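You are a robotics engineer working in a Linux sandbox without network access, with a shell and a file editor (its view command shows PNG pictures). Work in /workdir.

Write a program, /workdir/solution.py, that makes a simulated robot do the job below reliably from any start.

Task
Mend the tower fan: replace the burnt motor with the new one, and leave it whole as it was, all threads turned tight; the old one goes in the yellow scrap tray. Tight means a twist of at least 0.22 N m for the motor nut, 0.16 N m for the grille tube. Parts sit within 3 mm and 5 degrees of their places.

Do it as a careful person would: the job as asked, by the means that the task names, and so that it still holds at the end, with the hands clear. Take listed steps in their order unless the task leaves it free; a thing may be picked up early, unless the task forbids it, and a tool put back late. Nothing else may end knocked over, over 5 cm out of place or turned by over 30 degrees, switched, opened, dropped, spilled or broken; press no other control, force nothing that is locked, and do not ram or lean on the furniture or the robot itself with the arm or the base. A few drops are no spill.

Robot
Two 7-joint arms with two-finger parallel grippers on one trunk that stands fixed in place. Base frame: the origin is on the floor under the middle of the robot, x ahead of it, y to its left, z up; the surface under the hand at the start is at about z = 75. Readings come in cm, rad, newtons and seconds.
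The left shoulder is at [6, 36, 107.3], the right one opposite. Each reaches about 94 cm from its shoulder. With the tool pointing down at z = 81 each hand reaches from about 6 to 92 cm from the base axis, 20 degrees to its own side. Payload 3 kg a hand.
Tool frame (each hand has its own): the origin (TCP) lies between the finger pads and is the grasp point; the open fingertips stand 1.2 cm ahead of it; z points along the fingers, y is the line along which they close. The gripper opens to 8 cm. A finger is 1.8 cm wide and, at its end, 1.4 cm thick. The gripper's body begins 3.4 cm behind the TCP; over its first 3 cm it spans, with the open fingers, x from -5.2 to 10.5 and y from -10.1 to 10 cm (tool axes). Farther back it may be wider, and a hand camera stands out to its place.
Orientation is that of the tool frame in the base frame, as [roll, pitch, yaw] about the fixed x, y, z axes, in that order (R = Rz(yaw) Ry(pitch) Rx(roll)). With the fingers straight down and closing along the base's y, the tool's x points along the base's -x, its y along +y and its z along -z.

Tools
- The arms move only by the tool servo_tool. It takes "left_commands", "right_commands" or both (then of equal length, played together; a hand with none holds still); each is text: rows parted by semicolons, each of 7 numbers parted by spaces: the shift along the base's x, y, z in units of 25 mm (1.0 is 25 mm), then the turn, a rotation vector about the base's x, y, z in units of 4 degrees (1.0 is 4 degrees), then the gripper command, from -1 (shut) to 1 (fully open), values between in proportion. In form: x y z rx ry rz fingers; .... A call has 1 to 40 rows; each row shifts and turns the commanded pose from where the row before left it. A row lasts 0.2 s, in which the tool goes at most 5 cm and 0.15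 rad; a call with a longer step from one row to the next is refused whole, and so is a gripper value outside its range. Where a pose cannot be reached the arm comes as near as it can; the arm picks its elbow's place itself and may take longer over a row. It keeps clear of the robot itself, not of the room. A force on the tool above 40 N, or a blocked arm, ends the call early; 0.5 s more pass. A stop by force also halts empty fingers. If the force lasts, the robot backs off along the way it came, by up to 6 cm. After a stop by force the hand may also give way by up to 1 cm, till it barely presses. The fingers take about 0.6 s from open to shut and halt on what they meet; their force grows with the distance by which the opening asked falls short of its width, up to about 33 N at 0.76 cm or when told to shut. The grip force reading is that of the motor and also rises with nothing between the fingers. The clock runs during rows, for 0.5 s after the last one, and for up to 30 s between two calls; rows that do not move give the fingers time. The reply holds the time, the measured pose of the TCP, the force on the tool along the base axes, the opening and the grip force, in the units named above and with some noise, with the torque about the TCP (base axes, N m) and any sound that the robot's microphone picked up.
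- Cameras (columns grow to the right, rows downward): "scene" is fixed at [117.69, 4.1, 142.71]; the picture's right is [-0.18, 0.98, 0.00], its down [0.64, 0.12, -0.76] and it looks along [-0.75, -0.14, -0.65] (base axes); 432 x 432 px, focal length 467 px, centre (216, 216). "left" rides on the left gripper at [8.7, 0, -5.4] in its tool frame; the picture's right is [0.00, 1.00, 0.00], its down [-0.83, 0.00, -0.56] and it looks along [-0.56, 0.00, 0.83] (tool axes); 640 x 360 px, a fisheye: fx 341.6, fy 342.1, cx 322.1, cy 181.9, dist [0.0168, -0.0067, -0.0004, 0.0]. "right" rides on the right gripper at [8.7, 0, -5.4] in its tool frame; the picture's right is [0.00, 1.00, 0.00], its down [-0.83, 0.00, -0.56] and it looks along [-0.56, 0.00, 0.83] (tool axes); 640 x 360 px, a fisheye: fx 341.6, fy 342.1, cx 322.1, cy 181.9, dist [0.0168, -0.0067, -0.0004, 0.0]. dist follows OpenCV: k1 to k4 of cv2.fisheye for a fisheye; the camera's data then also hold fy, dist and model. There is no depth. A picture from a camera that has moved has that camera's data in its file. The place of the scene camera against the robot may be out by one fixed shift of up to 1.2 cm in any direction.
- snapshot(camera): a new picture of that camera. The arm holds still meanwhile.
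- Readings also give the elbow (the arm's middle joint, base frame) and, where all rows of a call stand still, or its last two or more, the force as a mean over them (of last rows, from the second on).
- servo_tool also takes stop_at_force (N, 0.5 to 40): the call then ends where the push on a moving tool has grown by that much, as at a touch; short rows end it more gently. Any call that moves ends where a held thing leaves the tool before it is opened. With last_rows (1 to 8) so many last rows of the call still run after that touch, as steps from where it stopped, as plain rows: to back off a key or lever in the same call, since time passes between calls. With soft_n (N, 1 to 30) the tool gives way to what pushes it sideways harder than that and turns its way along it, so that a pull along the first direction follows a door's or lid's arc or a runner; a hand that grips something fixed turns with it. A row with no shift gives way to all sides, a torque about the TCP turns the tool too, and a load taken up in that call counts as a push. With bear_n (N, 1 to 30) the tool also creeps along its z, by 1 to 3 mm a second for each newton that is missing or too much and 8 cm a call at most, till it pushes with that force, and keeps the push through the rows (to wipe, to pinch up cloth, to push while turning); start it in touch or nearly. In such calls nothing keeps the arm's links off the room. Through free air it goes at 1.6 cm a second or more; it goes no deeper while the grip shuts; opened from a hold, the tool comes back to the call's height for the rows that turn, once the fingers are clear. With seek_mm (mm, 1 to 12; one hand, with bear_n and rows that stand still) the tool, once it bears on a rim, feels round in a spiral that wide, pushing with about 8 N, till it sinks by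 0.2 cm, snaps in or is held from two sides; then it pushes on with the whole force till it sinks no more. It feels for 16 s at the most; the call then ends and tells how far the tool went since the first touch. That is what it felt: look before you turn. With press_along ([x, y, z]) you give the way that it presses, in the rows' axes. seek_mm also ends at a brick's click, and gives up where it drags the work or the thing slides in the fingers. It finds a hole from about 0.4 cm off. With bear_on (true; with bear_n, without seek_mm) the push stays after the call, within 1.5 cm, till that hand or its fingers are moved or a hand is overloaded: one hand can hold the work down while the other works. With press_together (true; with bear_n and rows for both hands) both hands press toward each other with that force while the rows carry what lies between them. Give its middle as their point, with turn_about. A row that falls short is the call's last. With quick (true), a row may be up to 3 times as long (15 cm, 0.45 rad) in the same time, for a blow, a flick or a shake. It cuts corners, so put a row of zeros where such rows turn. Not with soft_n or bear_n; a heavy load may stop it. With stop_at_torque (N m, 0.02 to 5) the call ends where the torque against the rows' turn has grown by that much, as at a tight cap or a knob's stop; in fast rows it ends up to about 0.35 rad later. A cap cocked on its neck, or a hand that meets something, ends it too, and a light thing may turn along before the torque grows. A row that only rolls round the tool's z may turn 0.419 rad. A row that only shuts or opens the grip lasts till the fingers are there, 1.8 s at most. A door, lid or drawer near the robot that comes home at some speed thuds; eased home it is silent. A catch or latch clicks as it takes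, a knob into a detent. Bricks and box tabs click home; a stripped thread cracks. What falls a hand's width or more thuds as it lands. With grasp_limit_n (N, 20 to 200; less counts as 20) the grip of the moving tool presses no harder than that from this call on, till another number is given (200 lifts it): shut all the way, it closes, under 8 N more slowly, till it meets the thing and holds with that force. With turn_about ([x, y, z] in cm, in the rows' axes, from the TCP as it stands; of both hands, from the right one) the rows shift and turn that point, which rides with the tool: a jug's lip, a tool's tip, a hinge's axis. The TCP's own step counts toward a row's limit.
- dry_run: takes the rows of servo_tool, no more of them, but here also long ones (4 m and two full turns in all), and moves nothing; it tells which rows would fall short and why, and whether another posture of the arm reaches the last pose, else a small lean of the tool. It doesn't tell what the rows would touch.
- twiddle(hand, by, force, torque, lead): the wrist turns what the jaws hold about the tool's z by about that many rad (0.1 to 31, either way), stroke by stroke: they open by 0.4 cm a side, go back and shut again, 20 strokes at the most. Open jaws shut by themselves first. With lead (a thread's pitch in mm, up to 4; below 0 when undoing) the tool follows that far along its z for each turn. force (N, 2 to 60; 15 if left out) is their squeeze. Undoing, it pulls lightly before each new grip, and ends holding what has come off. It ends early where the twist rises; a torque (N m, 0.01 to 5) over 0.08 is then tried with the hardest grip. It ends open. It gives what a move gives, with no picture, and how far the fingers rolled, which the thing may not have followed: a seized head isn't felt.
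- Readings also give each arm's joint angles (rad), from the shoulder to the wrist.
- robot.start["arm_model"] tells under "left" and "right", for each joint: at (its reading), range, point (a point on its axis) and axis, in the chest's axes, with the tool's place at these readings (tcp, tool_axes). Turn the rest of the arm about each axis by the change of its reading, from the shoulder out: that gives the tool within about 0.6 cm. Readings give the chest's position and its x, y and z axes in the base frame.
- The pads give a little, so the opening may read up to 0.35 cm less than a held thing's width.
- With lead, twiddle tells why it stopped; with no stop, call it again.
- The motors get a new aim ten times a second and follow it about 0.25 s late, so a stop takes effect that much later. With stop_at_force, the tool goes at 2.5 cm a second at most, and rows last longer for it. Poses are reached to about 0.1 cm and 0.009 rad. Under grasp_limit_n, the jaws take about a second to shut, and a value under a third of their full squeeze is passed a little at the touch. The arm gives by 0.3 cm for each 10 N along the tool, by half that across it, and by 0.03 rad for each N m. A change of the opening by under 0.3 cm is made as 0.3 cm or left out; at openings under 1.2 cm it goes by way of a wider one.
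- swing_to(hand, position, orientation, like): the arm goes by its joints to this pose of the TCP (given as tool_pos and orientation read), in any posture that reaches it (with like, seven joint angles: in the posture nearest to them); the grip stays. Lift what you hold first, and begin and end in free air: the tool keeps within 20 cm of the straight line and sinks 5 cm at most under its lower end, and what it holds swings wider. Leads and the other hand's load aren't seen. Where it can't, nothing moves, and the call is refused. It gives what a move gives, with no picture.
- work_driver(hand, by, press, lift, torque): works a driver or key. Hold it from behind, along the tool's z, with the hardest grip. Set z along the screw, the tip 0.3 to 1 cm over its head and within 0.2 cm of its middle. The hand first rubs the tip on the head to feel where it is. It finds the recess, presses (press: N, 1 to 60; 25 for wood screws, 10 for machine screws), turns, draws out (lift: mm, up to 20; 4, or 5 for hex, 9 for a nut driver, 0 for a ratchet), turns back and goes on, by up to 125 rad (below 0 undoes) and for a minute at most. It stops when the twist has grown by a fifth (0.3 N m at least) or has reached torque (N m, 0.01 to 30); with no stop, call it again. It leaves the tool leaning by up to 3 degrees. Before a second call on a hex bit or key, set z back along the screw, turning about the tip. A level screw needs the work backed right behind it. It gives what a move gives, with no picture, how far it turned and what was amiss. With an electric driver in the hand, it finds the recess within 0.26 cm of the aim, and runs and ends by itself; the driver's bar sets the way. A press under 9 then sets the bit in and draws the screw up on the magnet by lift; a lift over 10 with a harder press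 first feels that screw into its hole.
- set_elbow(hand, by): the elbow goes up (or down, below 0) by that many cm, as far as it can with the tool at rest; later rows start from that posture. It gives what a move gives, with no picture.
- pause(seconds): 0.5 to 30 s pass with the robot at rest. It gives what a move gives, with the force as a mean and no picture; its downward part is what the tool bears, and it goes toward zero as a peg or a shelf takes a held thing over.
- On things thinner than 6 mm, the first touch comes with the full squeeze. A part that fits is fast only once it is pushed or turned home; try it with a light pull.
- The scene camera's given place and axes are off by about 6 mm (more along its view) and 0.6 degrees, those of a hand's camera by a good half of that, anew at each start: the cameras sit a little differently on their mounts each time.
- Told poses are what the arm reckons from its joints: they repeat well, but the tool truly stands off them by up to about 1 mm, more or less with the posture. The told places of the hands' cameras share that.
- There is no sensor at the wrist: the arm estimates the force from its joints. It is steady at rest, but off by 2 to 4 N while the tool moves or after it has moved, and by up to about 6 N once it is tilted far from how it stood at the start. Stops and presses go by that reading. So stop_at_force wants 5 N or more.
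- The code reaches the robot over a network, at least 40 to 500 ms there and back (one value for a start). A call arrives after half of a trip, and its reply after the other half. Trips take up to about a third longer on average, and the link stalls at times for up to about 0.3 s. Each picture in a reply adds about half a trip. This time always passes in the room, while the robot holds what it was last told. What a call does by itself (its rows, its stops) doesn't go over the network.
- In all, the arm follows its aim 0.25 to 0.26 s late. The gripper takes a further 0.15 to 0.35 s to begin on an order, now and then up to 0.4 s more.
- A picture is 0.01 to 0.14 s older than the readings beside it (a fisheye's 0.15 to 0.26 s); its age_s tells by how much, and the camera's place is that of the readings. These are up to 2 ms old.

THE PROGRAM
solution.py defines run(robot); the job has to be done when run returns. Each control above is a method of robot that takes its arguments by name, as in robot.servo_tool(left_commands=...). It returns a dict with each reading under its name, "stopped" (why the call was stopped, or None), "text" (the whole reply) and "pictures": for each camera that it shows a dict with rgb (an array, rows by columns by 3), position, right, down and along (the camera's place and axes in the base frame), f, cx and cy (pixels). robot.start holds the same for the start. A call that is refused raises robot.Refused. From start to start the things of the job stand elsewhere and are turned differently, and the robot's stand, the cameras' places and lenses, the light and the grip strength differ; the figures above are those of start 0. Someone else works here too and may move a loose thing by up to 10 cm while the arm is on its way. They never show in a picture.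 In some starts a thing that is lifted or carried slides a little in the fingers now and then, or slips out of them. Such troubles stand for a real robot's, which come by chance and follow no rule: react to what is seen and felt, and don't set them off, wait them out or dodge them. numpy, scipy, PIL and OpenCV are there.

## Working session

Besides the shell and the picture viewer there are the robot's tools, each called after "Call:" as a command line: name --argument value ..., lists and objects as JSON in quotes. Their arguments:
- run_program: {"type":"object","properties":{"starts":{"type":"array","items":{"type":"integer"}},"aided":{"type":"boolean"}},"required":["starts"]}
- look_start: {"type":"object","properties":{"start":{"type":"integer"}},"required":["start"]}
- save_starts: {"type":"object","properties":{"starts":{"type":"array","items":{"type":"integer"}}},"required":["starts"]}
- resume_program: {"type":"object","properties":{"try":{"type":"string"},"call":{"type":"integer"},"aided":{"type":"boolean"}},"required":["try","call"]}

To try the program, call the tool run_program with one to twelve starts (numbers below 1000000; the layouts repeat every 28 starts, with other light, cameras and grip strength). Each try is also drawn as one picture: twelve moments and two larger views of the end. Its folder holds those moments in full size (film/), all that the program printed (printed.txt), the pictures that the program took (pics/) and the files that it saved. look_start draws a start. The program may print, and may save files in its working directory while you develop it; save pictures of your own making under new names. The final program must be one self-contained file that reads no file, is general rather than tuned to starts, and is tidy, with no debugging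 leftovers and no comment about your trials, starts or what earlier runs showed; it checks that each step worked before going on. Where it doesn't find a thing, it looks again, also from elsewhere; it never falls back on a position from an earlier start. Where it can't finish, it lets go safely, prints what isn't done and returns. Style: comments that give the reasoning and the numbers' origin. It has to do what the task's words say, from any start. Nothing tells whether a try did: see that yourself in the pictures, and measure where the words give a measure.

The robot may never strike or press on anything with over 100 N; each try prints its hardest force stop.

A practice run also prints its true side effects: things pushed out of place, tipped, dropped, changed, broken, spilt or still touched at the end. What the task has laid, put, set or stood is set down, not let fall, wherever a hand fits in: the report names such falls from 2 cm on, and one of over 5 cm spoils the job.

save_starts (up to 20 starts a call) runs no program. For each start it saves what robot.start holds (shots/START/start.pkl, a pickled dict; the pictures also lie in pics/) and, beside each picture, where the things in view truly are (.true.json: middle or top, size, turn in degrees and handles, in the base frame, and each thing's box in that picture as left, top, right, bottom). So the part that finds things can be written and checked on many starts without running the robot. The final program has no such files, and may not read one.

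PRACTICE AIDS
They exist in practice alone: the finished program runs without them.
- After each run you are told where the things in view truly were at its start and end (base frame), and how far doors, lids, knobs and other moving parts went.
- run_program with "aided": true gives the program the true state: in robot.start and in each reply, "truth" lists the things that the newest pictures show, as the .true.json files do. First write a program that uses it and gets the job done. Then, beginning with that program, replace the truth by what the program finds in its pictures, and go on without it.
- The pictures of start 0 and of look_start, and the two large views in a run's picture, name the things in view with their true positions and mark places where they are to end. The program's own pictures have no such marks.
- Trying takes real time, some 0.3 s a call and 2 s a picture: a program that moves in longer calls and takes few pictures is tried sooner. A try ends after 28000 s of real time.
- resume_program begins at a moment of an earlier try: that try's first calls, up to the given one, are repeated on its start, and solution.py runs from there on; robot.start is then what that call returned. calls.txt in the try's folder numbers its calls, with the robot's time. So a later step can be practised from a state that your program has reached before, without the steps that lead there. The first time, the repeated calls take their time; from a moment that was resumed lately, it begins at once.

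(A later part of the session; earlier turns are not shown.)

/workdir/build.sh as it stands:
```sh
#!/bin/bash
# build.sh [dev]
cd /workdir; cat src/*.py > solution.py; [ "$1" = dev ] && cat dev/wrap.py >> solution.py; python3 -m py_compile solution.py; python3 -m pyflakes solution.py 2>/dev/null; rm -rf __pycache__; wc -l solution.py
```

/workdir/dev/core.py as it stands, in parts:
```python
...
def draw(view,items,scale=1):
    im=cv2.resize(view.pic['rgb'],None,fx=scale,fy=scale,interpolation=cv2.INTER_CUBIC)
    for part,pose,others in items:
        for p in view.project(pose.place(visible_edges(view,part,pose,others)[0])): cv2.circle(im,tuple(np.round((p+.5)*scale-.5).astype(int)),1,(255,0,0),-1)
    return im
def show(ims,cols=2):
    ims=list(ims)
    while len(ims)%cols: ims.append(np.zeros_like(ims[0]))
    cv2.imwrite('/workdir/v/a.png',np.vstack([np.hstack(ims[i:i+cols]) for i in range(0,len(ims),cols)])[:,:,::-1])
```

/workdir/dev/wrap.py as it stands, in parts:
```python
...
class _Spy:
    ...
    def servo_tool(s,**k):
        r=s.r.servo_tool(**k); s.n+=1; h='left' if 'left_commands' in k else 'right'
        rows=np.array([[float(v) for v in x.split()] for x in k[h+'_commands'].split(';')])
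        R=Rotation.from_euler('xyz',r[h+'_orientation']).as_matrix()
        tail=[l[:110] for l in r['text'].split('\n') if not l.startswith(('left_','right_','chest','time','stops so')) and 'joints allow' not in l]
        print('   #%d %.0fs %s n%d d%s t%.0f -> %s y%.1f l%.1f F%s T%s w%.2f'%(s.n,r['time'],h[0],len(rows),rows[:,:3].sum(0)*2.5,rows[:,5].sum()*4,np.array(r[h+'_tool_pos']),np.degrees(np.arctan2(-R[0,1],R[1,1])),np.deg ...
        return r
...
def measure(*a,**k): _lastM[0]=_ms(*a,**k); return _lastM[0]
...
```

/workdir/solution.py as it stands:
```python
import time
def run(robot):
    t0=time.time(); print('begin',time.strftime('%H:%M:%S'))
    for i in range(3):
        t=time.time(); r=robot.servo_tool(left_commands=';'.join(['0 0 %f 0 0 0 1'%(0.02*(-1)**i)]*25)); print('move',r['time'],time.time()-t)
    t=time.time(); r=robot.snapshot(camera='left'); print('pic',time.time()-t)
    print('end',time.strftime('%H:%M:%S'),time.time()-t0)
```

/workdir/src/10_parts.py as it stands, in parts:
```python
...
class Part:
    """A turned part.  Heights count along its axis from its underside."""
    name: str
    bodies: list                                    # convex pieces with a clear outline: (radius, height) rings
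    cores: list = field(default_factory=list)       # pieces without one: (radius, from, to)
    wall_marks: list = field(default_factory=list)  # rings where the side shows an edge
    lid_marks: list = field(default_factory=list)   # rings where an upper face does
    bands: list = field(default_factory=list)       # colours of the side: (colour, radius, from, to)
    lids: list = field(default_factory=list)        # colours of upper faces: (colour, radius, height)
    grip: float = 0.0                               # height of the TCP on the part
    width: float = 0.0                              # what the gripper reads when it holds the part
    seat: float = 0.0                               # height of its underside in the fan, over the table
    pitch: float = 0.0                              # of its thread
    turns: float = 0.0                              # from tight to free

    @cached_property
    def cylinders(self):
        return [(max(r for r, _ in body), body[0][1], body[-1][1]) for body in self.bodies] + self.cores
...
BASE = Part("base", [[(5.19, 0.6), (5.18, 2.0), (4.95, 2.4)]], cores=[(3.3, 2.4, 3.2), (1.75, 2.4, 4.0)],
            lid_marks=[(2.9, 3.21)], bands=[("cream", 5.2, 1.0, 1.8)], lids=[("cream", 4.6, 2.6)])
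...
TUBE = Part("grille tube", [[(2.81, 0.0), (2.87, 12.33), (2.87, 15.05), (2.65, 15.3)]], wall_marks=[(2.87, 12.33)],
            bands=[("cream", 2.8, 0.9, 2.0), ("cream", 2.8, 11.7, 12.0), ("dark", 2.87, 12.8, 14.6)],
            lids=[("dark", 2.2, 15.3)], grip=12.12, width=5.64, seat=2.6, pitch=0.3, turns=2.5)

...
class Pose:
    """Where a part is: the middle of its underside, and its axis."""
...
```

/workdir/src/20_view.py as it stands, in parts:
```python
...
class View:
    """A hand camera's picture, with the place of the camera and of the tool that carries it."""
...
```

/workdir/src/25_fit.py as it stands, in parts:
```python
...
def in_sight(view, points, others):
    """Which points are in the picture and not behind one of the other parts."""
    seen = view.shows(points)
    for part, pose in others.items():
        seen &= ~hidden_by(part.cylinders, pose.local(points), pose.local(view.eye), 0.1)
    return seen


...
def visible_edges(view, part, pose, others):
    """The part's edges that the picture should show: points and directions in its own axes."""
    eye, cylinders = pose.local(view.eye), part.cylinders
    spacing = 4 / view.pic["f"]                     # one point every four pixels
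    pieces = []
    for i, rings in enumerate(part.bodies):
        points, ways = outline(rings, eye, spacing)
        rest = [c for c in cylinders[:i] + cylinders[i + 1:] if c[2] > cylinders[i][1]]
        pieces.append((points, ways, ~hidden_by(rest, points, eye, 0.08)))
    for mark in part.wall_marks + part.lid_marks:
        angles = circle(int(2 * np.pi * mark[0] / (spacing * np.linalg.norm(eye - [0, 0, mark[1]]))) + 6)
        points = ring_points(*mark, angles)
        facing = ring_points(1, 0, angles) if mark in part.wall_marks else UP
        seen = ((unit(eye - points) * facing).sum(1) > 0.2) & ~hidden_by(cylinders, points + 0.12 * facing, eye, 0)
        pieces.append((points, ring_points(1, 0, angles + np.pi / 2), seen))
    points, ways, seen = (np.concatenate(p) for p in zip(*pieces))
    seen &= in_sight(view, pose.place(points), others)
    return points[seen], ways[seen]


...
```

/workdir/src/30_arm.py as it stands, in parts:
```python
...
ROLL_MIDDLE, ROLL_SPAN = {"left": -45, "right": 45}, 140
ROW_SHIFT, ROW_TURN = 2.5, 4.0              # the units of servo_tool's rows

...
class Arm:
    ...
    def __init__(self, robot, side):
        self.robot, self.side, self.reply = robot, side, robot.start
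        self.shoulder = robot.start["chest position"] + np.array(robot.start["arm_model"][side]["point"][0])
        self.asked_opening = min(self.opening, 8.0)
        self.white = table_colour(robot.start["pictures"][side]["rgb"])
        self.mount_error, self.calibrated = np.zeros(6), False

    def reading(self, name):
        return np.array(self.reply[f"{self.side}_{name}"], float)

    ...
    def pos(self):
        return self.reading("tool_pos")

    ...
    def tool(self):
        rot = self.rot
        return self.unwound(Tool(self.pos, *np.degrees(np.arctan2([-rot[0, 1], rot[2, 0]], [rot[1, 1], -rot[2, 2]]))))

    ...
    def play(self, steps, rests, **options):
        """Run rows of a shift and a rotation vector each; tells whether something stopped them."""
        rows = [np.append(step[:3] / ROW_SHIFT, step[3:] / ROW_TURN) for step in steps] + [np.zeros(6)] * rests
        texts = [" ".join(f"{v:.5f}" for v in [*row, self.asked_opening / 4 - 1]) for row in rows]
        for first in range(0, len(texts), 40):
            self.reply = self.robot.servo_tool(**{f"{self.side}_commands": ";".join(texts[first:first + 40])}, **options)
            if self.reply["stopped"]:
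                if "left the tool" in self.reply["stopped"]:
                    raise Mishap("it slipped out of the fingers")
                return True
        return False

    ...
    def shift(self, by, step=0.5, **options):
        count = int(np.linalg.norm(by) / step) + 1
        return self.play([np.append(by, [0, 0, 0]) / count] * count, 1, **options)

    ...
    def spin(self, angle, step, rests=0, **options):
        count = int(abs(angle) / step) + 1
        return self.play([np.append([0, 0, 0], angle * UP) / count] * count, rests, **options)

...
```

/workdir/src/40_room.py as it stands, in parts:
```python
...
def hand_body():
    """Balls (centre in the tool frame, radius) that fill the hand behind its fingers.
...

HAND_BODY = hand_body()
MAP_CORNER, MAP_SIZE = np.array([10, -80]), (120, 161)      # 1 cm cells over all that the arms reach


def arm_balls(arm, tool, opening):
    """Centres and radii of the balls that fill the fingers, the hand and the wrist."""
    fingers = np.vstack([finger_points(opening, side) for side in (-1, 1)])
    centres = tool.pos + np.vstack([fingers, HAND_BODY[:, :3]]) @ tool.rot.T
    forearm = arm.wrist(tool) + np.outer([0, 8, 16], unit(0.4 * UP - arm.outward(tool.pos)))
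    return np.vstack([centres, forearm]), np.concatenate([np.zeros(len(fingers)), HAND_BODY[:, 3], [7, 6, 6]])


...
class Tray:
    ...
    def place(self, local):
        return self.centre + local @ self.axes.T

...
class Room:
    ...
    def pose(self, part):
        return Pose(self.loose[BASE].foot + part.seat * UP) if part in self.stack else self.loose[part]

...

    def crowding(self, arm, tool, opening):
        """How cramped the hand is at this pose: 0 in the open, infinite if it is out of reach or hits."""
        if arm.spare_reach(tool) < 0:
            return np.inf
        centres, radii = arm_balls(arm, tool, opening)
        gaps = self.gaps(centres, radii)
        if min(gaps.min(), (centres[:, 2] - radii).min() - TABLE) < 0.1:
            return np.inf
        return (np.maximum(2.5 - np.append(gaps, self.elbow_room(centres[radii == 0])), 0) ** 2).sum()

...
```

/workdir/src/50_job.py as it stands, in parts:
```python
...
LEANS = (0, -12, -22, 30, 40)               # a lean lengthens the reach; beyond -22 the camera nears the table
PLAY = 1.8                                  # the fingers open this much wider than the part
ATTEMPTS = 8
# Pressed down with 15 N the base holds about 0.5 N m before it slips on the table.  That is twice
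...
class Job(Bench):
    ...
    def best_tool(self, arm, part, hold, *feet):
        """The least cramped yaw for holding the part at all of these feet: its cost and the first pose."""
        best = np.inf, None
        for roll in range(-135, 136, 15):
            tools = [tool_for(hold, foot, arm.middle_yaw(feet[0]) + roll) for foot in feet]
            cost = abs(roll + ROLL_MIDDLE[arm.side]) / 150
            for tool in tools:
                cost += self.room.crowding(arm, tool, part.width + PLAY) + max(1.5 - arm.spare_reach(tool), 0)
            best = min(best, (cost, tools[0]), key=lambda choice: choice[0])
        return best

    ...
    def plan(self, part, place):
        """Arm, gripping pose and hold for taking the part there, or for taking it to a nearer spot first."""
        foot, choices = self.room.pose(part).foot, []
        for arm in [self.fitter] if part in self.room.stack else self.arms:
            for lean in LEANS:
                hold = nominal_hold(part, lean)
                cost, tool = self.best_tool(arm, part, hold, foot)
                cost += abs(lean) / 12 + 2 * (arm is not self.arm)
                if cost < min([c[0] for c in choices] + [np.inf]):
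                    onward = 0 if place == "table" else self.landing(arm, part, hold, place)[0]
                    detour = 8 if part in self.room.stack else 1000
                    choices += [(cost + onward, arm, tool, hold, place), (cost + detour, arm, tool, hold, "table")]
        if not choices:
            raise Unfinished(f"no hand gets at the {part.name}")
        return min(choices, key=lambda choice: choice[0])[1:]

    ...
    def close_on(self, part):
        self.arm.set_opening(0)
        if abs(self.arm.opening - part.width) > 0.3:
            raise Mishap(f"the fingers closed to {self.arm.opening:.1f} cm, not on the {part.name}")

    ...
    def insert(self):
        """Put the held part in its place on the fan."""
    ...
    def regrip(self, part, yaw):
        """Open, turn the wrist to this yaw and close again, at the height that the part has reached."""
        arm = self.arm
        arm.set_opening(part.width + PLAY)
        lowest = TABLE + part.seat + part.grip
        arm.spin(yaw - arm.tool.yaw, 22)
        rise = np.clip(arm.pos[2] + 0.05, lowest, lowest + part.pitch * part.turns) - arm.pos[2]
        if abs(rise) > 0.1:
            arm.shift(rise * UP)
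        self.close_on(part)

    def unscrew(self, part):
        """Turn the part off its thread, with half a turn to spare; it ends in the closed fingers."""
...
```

```bash
cd /workdir && cut -c1-230 runs/023_start2/printed.txt | sed -n 120,165p; grep -h "commanded pose" -r runs/0[01]*/printed.txt | cut -c1-400 | sort | uniq -c | sort -rn | head -5
```

```text
      sight grille tube [73.87 12.33 78.18] e0.90 c0.86 err[-0.13  0.03 -0.02] tilt0 yaw5.0
   #103 226s l n3 d[ 0.11 -0.06 -0.06] t-0 -> [73.86 12.4  95.94] y-19.1 l-12.0 F[ 1.1 -1.3  0.4] T[-0.15  0.22 -0.04] w7.39 
   #104 229s l n12 d[ 0.01 -0.07 -5.04] t0 -> [73.87 12.26 90.87] y-19.1 l-12.0 F[-0.7 -0.2  1.1] T[-0.06 -0.03 -0.1 ] w7.39 stop_at_force=8 
   #105 231s l n1 d[0. 0. 0.] t0 -> [73.86 12.23 90.87] y-19.1 l-12.0 F[-0.5 -0.3  1.1] T[-0.09  0.   -0.09] w5.68 
   #106 233s l n7 d[0.  0.  1.6] t0 -> [73.91 12.24 92.54] y-19.1 l-12.0 F[ 0.1 -0.3 -2.8] T[-0.19  0.19 -0.31] w5.68 stop_at_force=15 
   #107 look 
      held grille tube change [-0.68  0.04  0.53] -2.9deg e0.86 c0.92 fit err[ 0.3  -0.1  -0.53] tilt0 yaw5.0 nominal err[-0.18  0.03 -0.15] tilt0 yaw5.0
again: the grille tube slid in the fingers
   #108 236s l n10 d[ 0.    0.   -2.19] t0 -> [73.84 12.27 90.9 ] y-19.1 l-12.1 F[-0.4  0.2  2.1] T[-0.11  0.24 -0.12] w5.68 stop_at_force=6 stopped in row 9 (left hand): the force on the tool changed by as much as was asked; the 
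   #109 237s l n1 d[0. 0. 0.] t0 -> [73.84 12.26 90.9 ] y-19.1 l-12.1 F[ 0.3 -0.4  2.3] T[-0.03  0.2  -0.11] w7.39 
   #110 239s l n7 d[0.  0.  5.1] t0 -> [73.87 12.26 96.04] y-19.1 l-12.1 F[ 0.2 -1.7 -2.7] T[-0.03  0.06 -0.2 ] w7.39 
   #111 240s l n1 d[0. 0. 0.] t0 -> [73.87 12.26 96.04] y-19.1 l-12.1 F[ 0.2 -1.7 -2.8] T[-0.03  0.05 -0.2 ] w7.39 
   #112 242s l n3 d[-0.07  0.09 -0.04] t-0 -> [73.8  12.38 96.03] y-19.1 l-12.1 F[ 0.4 -1.1 -2. ] T[-0.2   0.08 -0.09] w7.39 
   #113 look 
      sight base [73.69 12.37 75.  ] e0.94 c0.99 err[-0.21  0.07  0.  ] tilt0 yaw-79.0
      sight grille tube [73.76 12.36 78.2 ] e0.90 c0.87 err[-0.14  0.06 -0.  ] tilt0 yaw5.0
   #114 243s l n3 d[-0.04 -0.02 -0.03] t-0 -> [73.77 12.3  95.97] y-19.6 l-11.6 F[ 0.4 -1.  -0.4] T[-0.02  0.2   0.  ] w7.39 
   #115 247s l n12 d[-0.01  0.06 -5.06] t0 -> [73.73 12.4  90.88] y-19.6 l-11.6 F[-0.6 -0.3  2.1] T[-0.38  0.15 -0.12] w7.39 stop_at_force=8 
   #116 249s l n1 d[0. 0. 0.] t0 -> [73.7  12.38 90.9 ] y-19.6 l-11.7 F[-0.3 -2.2  0.9] T[-0.41  0.17 -0.18] w5.68 
   #117 251s l n7 d[0.  0.  1.6] t0 -> [73.73 12.46 92.48] y-19.6 l-11.6 F[ 1.2 -1.1 -2.9] T[-0.06  0.17 -0.25] w5.68 stop_at_force=15 heard: pop
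   #118 look 
      held grille tube change [-0.81 -0.01  1.24] -5.7deg e0.73 c0.85 fit err[ 0.27 -0.14  0.46] tilt0 yaw6.0 nominal err[-0.18  0.03  1.48] tilt0 yaw6.0
again: the grille tube slid in the fingers
   #119 253s l n7 d[ 0.    0.   -1.49] t0 -> [73.78 12.43 91.83] y-19.6 l-11.6 F[ 1.3 -0.2  0.1] T[-0.16  0.13 -0.16] w5.68 stop_at_force=6 stopped in row 4 (left hand): the force on the tool changed by as much as was asked; the c
   #120 254s l n1 d[0. 0. 0.] t0 -> [73.78 12.43 91.83] y-19.6 l-11.6 F[ 1.3 -0.2  0.3] T[-0.14  0.14 -0.16] w7.50 
   #121 256s l n6 d[0.   0.   4.17] t0 -> [73.76 12.43 96.01] y-19.6 l-11.6 F[ 0.1 -0.1 -2.3] T[-0.21  0.07 -0.23] w7.50 
   #122 257s l n1 d[0. 0. 0.] t0 -> [73.76 12.43 96.  ] y-19.6 l-11.6 F[ 0.1  0.  -2.4] T[-0.22  0.07 -0.23] w7.50 
   #123 258s l n3 d[-0.07 -0.06  0.  ] t0 -> [73.74 12.34 95.99] y-19.2 l-12.1 F[ 1.3 -0.1 -0.8] T[-0.19  0.12 -0.25] w7.50 
   #124 look 
      sight base [73.74 12.49 75.  ] e0.96 c1.00 err[-0.16 -0.01  0.  ] tilt0 yaw-78.0
      sight grille tube [73.81 12.48 78.3 ] e0.85 c0.85 err[-0.09 -0.02  0.1 ] tilt0 yaw6.0
   #125 260s l n3 d[0.07 0.14 0.01] t-0 -> [73.77 12.54 96.08] y-19.1 l-12.2 F[-0.1 -1.2 -0.9] T[-0.14 -0.03 -0.19] w7.50 
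   #126 263s l n12 d[ 0.04 -0.06 -5.07] t0 -> [73.74 12.44 90.96] y-19.1 l-12.2 F[ 0.1 -1.4  1.7] T[-0.04  0.03 -0.23] w7.50 stop_at_force=8 
   #127 265s l n1 d[0. 0. 0.] t0 -> [73.74 12.44 90.96] y-19.1 l-12.2 F[ 0.3 -1.3  2. ] T[-0.03  0.05 -0.24] w5.68 
   #128 267s l n7 d[0.  0.  1.6] t0 -> [73.78 12.41 92.58] y-19.1 l-12.2 F[ 0.8 -0.5 -2.3] T[-0.11  0.05 -0.16] w5.68 stop_at_force=15 
   #129 look 
      held grille tube change [-0.55  0.03  1.46] -4.6deg e0.73 c0.76 fit err[ 0.21 -0.12  0.32] tilt0 yaw6.0 nominal err[-0.16 -0.02  1.61] tilt0 yaw6.0
again: the grille tube slid in the fingers
   #130 270s l n7 d[ 0.    0.   -1.35] t0 -> [73.76 12.43 91.47] y-19.1 l-12.2 F[-0.1 -0.6 -2.1] T[-0.22 -0.03 -0.19] w5.68 stop_at_force=6 stopped in row 7 (left hand): the force on the tool changed by as much as was asked; the c
   #131 271s l n1 d[0. 0. 0.] t0 -> [73.78 12.41 91.58] y-19.1 l-12.2 F[ 1.  -0.8 -0.3] T[-0.25  0.06 -0.26] w7.39 
   #132 273s l n6 d[0.   0.   4.42] t0 -> [73.81 12.44 96.01] y-19.1 l-12.2 F[-0.7 -0.3  0. ] T[-0.08 -0.24 -0.11] w7.39 
   #133 274s l n1 d[0. 0. 0.] t0 -> [73.81 12.44 96.  ] y-19.1 l-12.2 F[-0.8 -0.4 -0.1] T[-0.07 -0.25 -0.11] w7.39 
   #134 276s l n3 d[-0.07  0.05  0.  ] t-0 -> [73.72 12.48 96.  ] y-19.1 l-12.1 F[ 1.6 -0.1 -0.4] T[-0.04  0.04 -0.21] w7.39 
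   #135 look 
      sight base [73.73 12.47 75.  ] e0.94 c0.99 err[-0.17 -0.03  0.  ] tilt0 yaw-78.0
      sight grille tube [73.78 12.47 78.31] e0.89 c0.85 err[-0.12 -0.03  0.11] tilt0 yaw6.0
      1 stopped in row 5 (right hand): the force on the tool passed its limit at 46 N (the readings are from after the stop); the commanded pose is now the measured one []
      1 527.2 move l [74.63, 4.46, 90.5] yaw 60 F [-0.2, 2.4, -0.9] T [-0.14, 0.02, 0.0] w 5.63 33.1 stopped in row 14 (left hand): the force on the tool changed by as much as was asked; the commanded pose now lies on the row's line, as far along as the tool got
      1 522.2 move l [74.65, 4.31, 92.92] yaw 60 F [-0.2, 0.8, 0.3] T [-0.32, -0.04, 0.15] w 0.0 25.7 stopped in row 4 (left hand): the force on the tool changed by as much as was asked; the commanded pose now lies on the row's line, as far along as the tool got
      1 515.4 move l [80.72, 18.59, 101.17] yaw 40 F [0.7, 0.8, -0.5] T [-0.22, 0.14, 0.36] w 0.29 0.0 stopped in row 4 (left hand): the held thing left the tool; the commanded pose is now the measured one
      1 504.1 move l [74.15, 4.57, 89.02] yaw -21 F [-0.1, 1.2, -0.8] T [-0.06, -0.08, 0.09] w 4.0 19.6 stopped in row 10 (left hand): the force on the tool changed by as much as was asked; the commanded pose now lies on the row's line, as far along as the tool got
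```

```bash
cd /workdir && cat dev/core.py mont.py && cat > dev/vv.py <<'E'
import sys,pickle; sys.path.insert(0,'dev')
from core import *
def load(run,n):
    d=pickle.load(open('%s/v%03d.pkl'%(run,n),'rb')); d['pic']=dict(d['pic']); d['pic']['rgb']=cv2.imdecode(d['pic']['rgb'],1)
    d['view']=View(d['pic'],d['opening'],d['white'],d['err']); return d
E
ls runs/023_start2 | head -40
```

```text
import glob,pickle,json,sys,time
for _f in sorted(glob.glob('/workdir/src/*.py')): exec(compile(open(_f).read(),_f,'exec'))
np.set_printoptions(precision=2,suppress=True,linewidth=200)
PARTS={'tower fan base':BASE,'new motor':NEW_MOTOR,'burnt motor':OLD_MOTOR,'motor sleeve':SLEEVE,'motor nut':NUT,'blower drum':DRUM,'grille tube':TUBE}
HALF={BASE:2,NEW_MOTOR:2.4,OLD_MOTOR:2.4,SLEEVE:.78,NUT:1.6,DRUM:5.15,TUBE:6.6}
def true_poses(truth):
    return {PARTS[t['name']]:Pose(np.array(t['centre'])-HALF[PARTS[t['name']]]*UP) for t in truth or [] if t['name'] in PARTS}
def shot(s):
    st=pickle.load(open(f'/workdir/shots/{s}/start.pkl','rb')); T=[]
    for c in('scene','left','right'): T+=json.load(open(f'/workdir/shots/{s}/pics/000_{c}.true.json'))['things']
    return st,T
def draw(view,items,scale=1):
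    im=cv2.resize(view.pic['rgb'],None,fx=scale,fy=scale,interpolation=cv2.INTER_CUBIC)
    for part,pose,others in items:
        for p in view.project(pose.place(visible_edges(view,part,pose,others)[0])): cv2.circle(im,tuple(np.round((p+.5)*scale-.5).astype(int)),1,(255,0,0),-1)
    return im
def show(ims,cols=2):
    ims=list(ims)
    while len(ims)%cols: ims.append(np.zeros_like(ims[0]))
    cv2.imwrite('/workdir/v/a.png',np.vstack([np.hstack(ims[i:i+cols]) for i in range(0,len(ims),cols)])[:,:,::-1])
import sys,cv2,numpy as np,glob
# usage: mont.py cols scale files...
c=int(sys.argv[1]); sc=float(sys.argv[2]); f=sys.argv[3:]
a=[cv2.imread(x) for x in f]
H=max(x.shape[0] for x in a);W=max(x.shape[1] for x in a)
b=[]
for x,n in zip(a,f):
    y=np.zeros((H,W,3),np.uint8); y[:x.shape[0],:x.shape[1]]=x
    y=cv2.resize(y,None,fx=sc,fy=sc,interpolation=cv2.INTER_CUBIC if sc>1 else cv2.INTER_AREA)
    cv2.putText(y,n.split('/')[-1][:-4],(3,14),0,.5,(0,0,255),1); b.append(y)
while len(b)%c:b.append(np.zeros_like(b[0]))
cv2.imwrite('/workdir/v/a.png',np.vstack([np.hstack(b[i:i+c]) for i in range(0,len(b),c)]))
calls.txt
film
film.png
pics
printed.txt
solution.py
v003.pkl
v005.pkl
v007.pkl
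v009.pkl
v012.pkl
v037.pkl
v043.pkl
v056.pkl
v062.pkl
v076.pkl
v082.pkl
v096.pkl
v102.pkl
v107.pkl
v113.pkl
v118.pkl
v124.pkl
v129.pkl
v135.pkl
v140.pkl
```

```bash
cd /workdir && cat > dev/t4.py <<'E'
from vv import *
ims=[]
for n in (107,118):
    d=load('runs/023_start2',n); v=d['view']; h=Pose(*d['held'][1:]); w=Pose(v.tool_pos+v.tool_rot@h.foot,v.tool_rot@h.axis)
    ims.append(draw(v,[(TUBE,w,{})]))
    s=measure(v,TUBE,w,{},IN_HAND,v.tool_rot,v.tool_pos,miss=.3); print(s.edges,s.colours)
    ims.append(draw(v,[(TUBE,s.pose,{})]))
show(ims)
E
PYTHONPATH=dev python3 dev/t4.py
```

```text
Traceback (most recent call last):
  File "/workdir/dev/t4.py", line 1, in <module>
    from vv import *
  File "/workdir/dev/vv.py", line 2, in <module>
    from core import *
  File "/workdir/dev/core.py", line 2, in <module>
    for _f in sorted(glob.glob('/workdir/src/*.py')): exec(compile(open(_f).read(),_f,'exec'))
                                                      ~~~~^^^^^^^^^^^^^^^^^^^^^^^^^^^^^^^^^^^^
  File "/workdir/src/00_head.py", line 14, in <module>
    import cv2
ModuleNotFoundError: No module named 'cv2'
```

View /workdir/v/a.png

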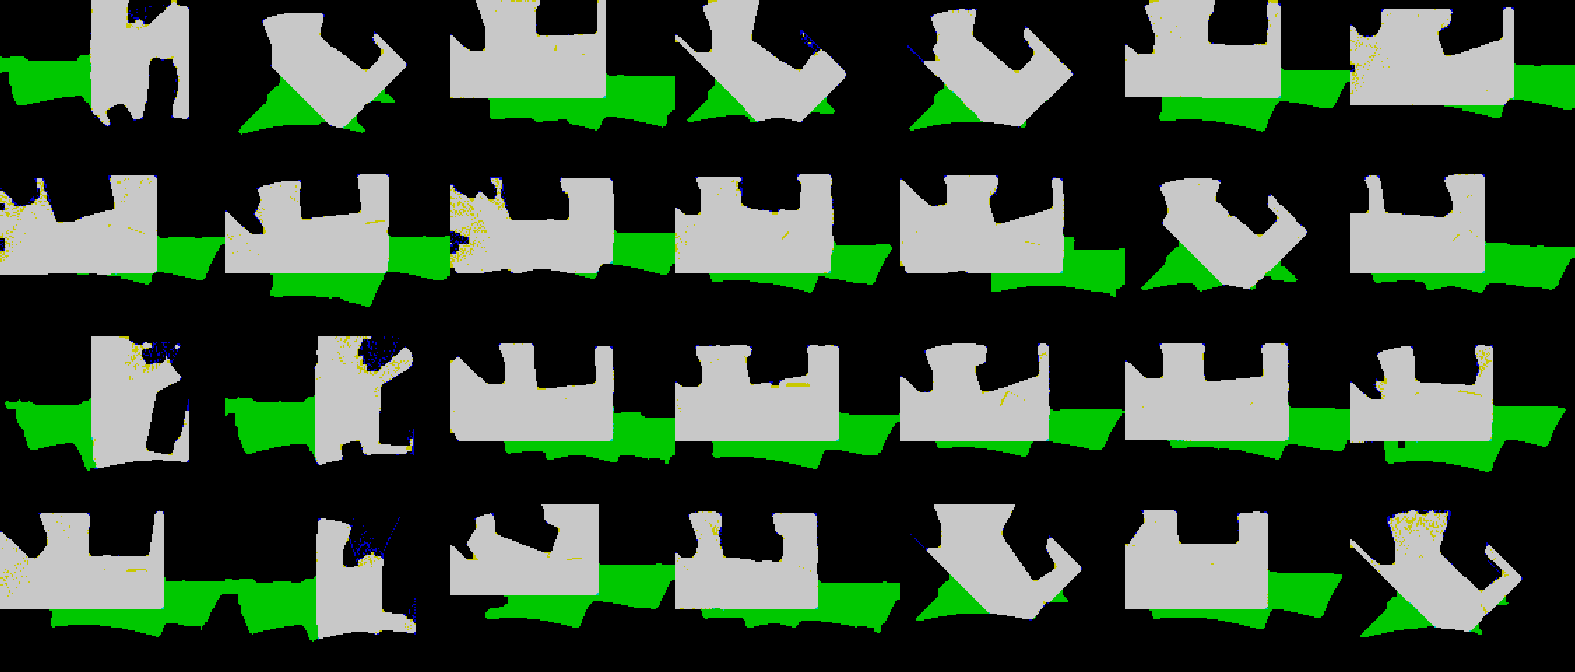

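```bash
cd /workdir && python3 dev/t4.py
```

```text
0.85981995 0.9246265689531962
0.7277232 0.8469133973121643
```

View /workdir/v/a.png

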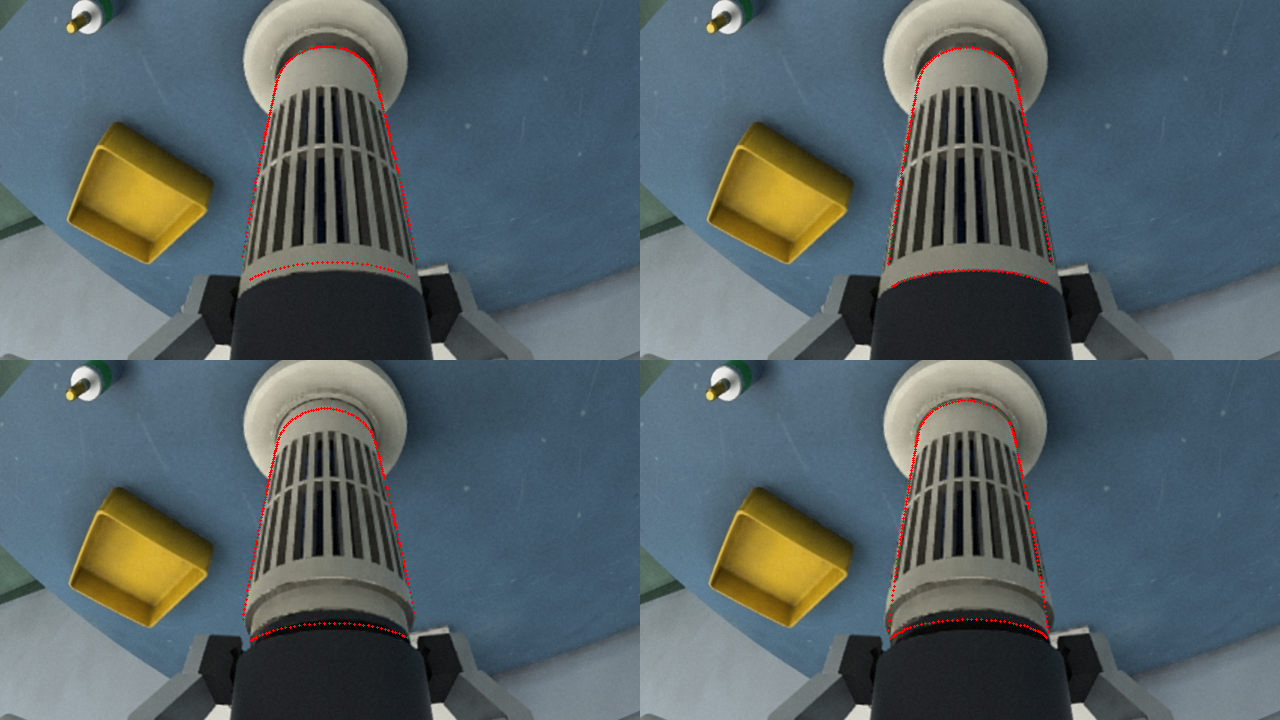

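```bash
cd /workdir && python3 - <<'E'
import re
def sub(f,a,b,c=1):
    s=open(f).read(); assert s.count(a)>=1,(f,a); open(f,'w').write(s.replace(a,b) if c==0 else s.replace(a,b,c))
sub('src/10_parts.py','''    grip: float = 0.0 ''','''    slots: tuple = (0, 0)                           # heights between which slots confuse its outline
    grip: float = 0.0 ''')
sub('src/10_parts.py','''lids=[("dark", 2.2, 15.3)], grip''','''lids=[("dark", 2.2, 15.3)], slots=(3.0, 11.4), grip''')
sub('src/25_fit.py','''    seen &= in_sight(view, pose.place(points), others)
''','''    seen &= (points[:, 2] <= part.slots[0]) | (points[:, 2] >= part.slots[1])
    seen &= in_sight(view, pose.place(points), others)
''')
sub('src/30_arm.py','''        self.mount_error, self.calibrated = np.zeros(6), False
''','''        self.mount_error, self.calibrated = np.zeros(6), False
        self.sag = 0.0                              # how far a press has left its aim under the tool
''')
sub('src/30_arm.py','''        rows = [np.append(step[:3] / ROW_SHIFT''','''        if steps and self.sag and "bear_n" not in options:
            steps, self.sag = [np.append(self.sag * UP, np.zeros(3))] + steps, 0.0
        rows = [np.append(step[:3] / ROW_SHIFT''')
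sub('src/30_arm.py','''            if self.reply["stopped"]:
''','''            if "bear_n" in options:
                self.sag = GIVE * max(self.reading("ft_force")[2], 0)
            if self.reply["stopped"]:
''')
sub('src/30_arm.py','''ROW_SHIFT, ROW_TURN''','''GIVE = 0.03                                 # cm for each N along the tool, from the robot's description
ROW_SHIFT, ROW_TURN''')
sub('src/40_room.py','''def crowding(self, arm, tool, opening):
        """How cramped the hand is at this pose: 0 in the open, infinite if it is out of reach or hits."""''','''def crowding(self, arm, tool, part):
        """How cramped the hand is round the part: 0 in the open, infinite if it is out of reach or hits."""''')
sub('src/40_room.py','''        centres, radii = arm_balls(arm, tool, opening)
        gaps = self.gaps(centres, radii)
''','''        centres, radii = arm_balls(arm, tool, part.width + PLAY)
        gaps = self.gaps(centres, radii, part)
''')
sub('src/40_room.py','''HAND_BODY = hand_body()
''','''HAND_BODY = hand_body()
PLAY = 1.8                                  # the fingers open this much wider than the part
''')
sub('src/50_job.py','''PLAY = 1.8                                  # the fingers open this much wider than the part
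''','')
sub('src/50_job.py','self.room.crowding(arm, tool, part.width + PLAY)','self.room.crowding(arm, tool, part)')
sub('src/50_job.py','''            for lean in LEANS:
''','''            for lean in [0] if part in self.room.stack or part is TUBE else LEANS:
''')
sub('src/50_job.py','''        arm.spin(yaw - arm.tool.yaw, 22)
        rise = np.clip(arm.pos[2] + 0.05, lowest, lowest + part.pitch * part.turns) - arm.pos[2]
        if abs(rise) > 0.1:
            arm.shift(rise * UP)
''','''        height = np.clip(arm.pos[2], lowest, lowest + part.pitch * part.turns)
        arm.sag += 0.3                              # a palm that rubs on the cap would turn the tube along
        arm.spin(yaw - arm.tool.yaw, 22)
        arm.shift(np.append(self.room.loose[BASE].foot[:2], height) - arm.pos)
''')
sub('dev/wrap.py','''        r=s.r.servo_tool(**k); s.n+=1;''','''        t0=_tm.time(); r=s.r.servo_tool(**k); t0=_tm.time()-t0; s.n+=1;''')
sub('dev/wrap.py','''print('   #%d %.0fs %s''','''print('   #%d %.0fs(%.0f) %s''')
sub('dev/wrap.py','''%(s.n,r['time'],h[0]''','''%(s.n,r['time'],t0,h[0]''')
sub('dev/wrap.py','''tail=[l[:110] for l in r['text'].split('\\n') if''','''tail=[l.replace('the force on the tool changed by as much as was asked','FORCE').split('; the commanded')[0][:150]+(' heard'+l.split('heard')[1] if 'heard' in l[150:] else '') for l in r['text'].split('\\n') if''')
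E
python3 dev/t4.py; ./build.sh dev
```

```text
0.8610512 0.9589732810854911
0.70565397 0.8366071979204813
1527 solution.py
```

View /workdir/v/a.png

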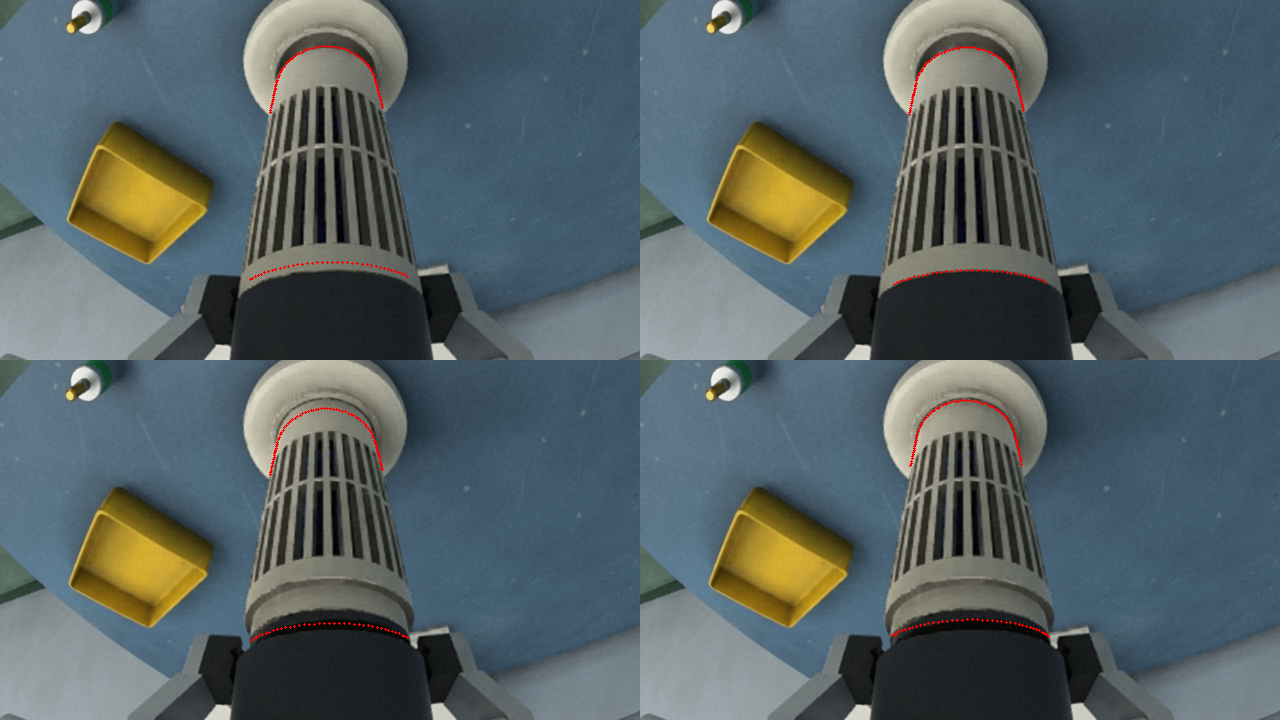

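```bash
cd /workdir && cat > dev/ed.py <<'E'
def sub(f,a,b):
    import glob
    f=glob.glob('/workdir/src/%s*.py'%f)[0] if len(f)==2 else f
    s=open(f).read(); assert s.count(a)==1,(f,s.count(a),a); open(f,'w').write(s.replace(a,b))
E
python3 - <<'E'
import sys; sys.path.insert(0,'dev')
from ed import sub
sub('50','IN_HAND = (0.3, 0.03, 0.6, 0, 6, 0) ','IN_HAND = (0.1, 0.03, 0.6, 0, 4, 0) ')
sub('50','''            self.unscrew(part)
        else:
            self.close_on(part)
            # The pads centre the part between them; along them it stays where it was seen.
            hold = Pose((pose.foot - arm.pos) @ arm.rot * [1, 0, 1], pose.axis @ arm.rot * [1, 0, 1])
''','''            self.unscrew(part)
            hold = Pose((arm.pos[2] - TABLE - part.seat - THREAD_START) * UP, -UP)
        else:
            self.close_on(part)
            # The pads centre the part between them; along them it stays where it was seen.
            hold = Pose((pose.foot - arm.pos) @ arm.rot * [1, 0, 1], pose.axis @ arm.rot * [1, 0, 1])
''')
sub('50','''ATTEMPTS = 8
''','''ATTEMPTS = 8
THREAD_START = 0.6                          # a part that lies on its thread is this far over its seat
''')
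E
./build.sh dev
```

```text
1529 solution.py
```

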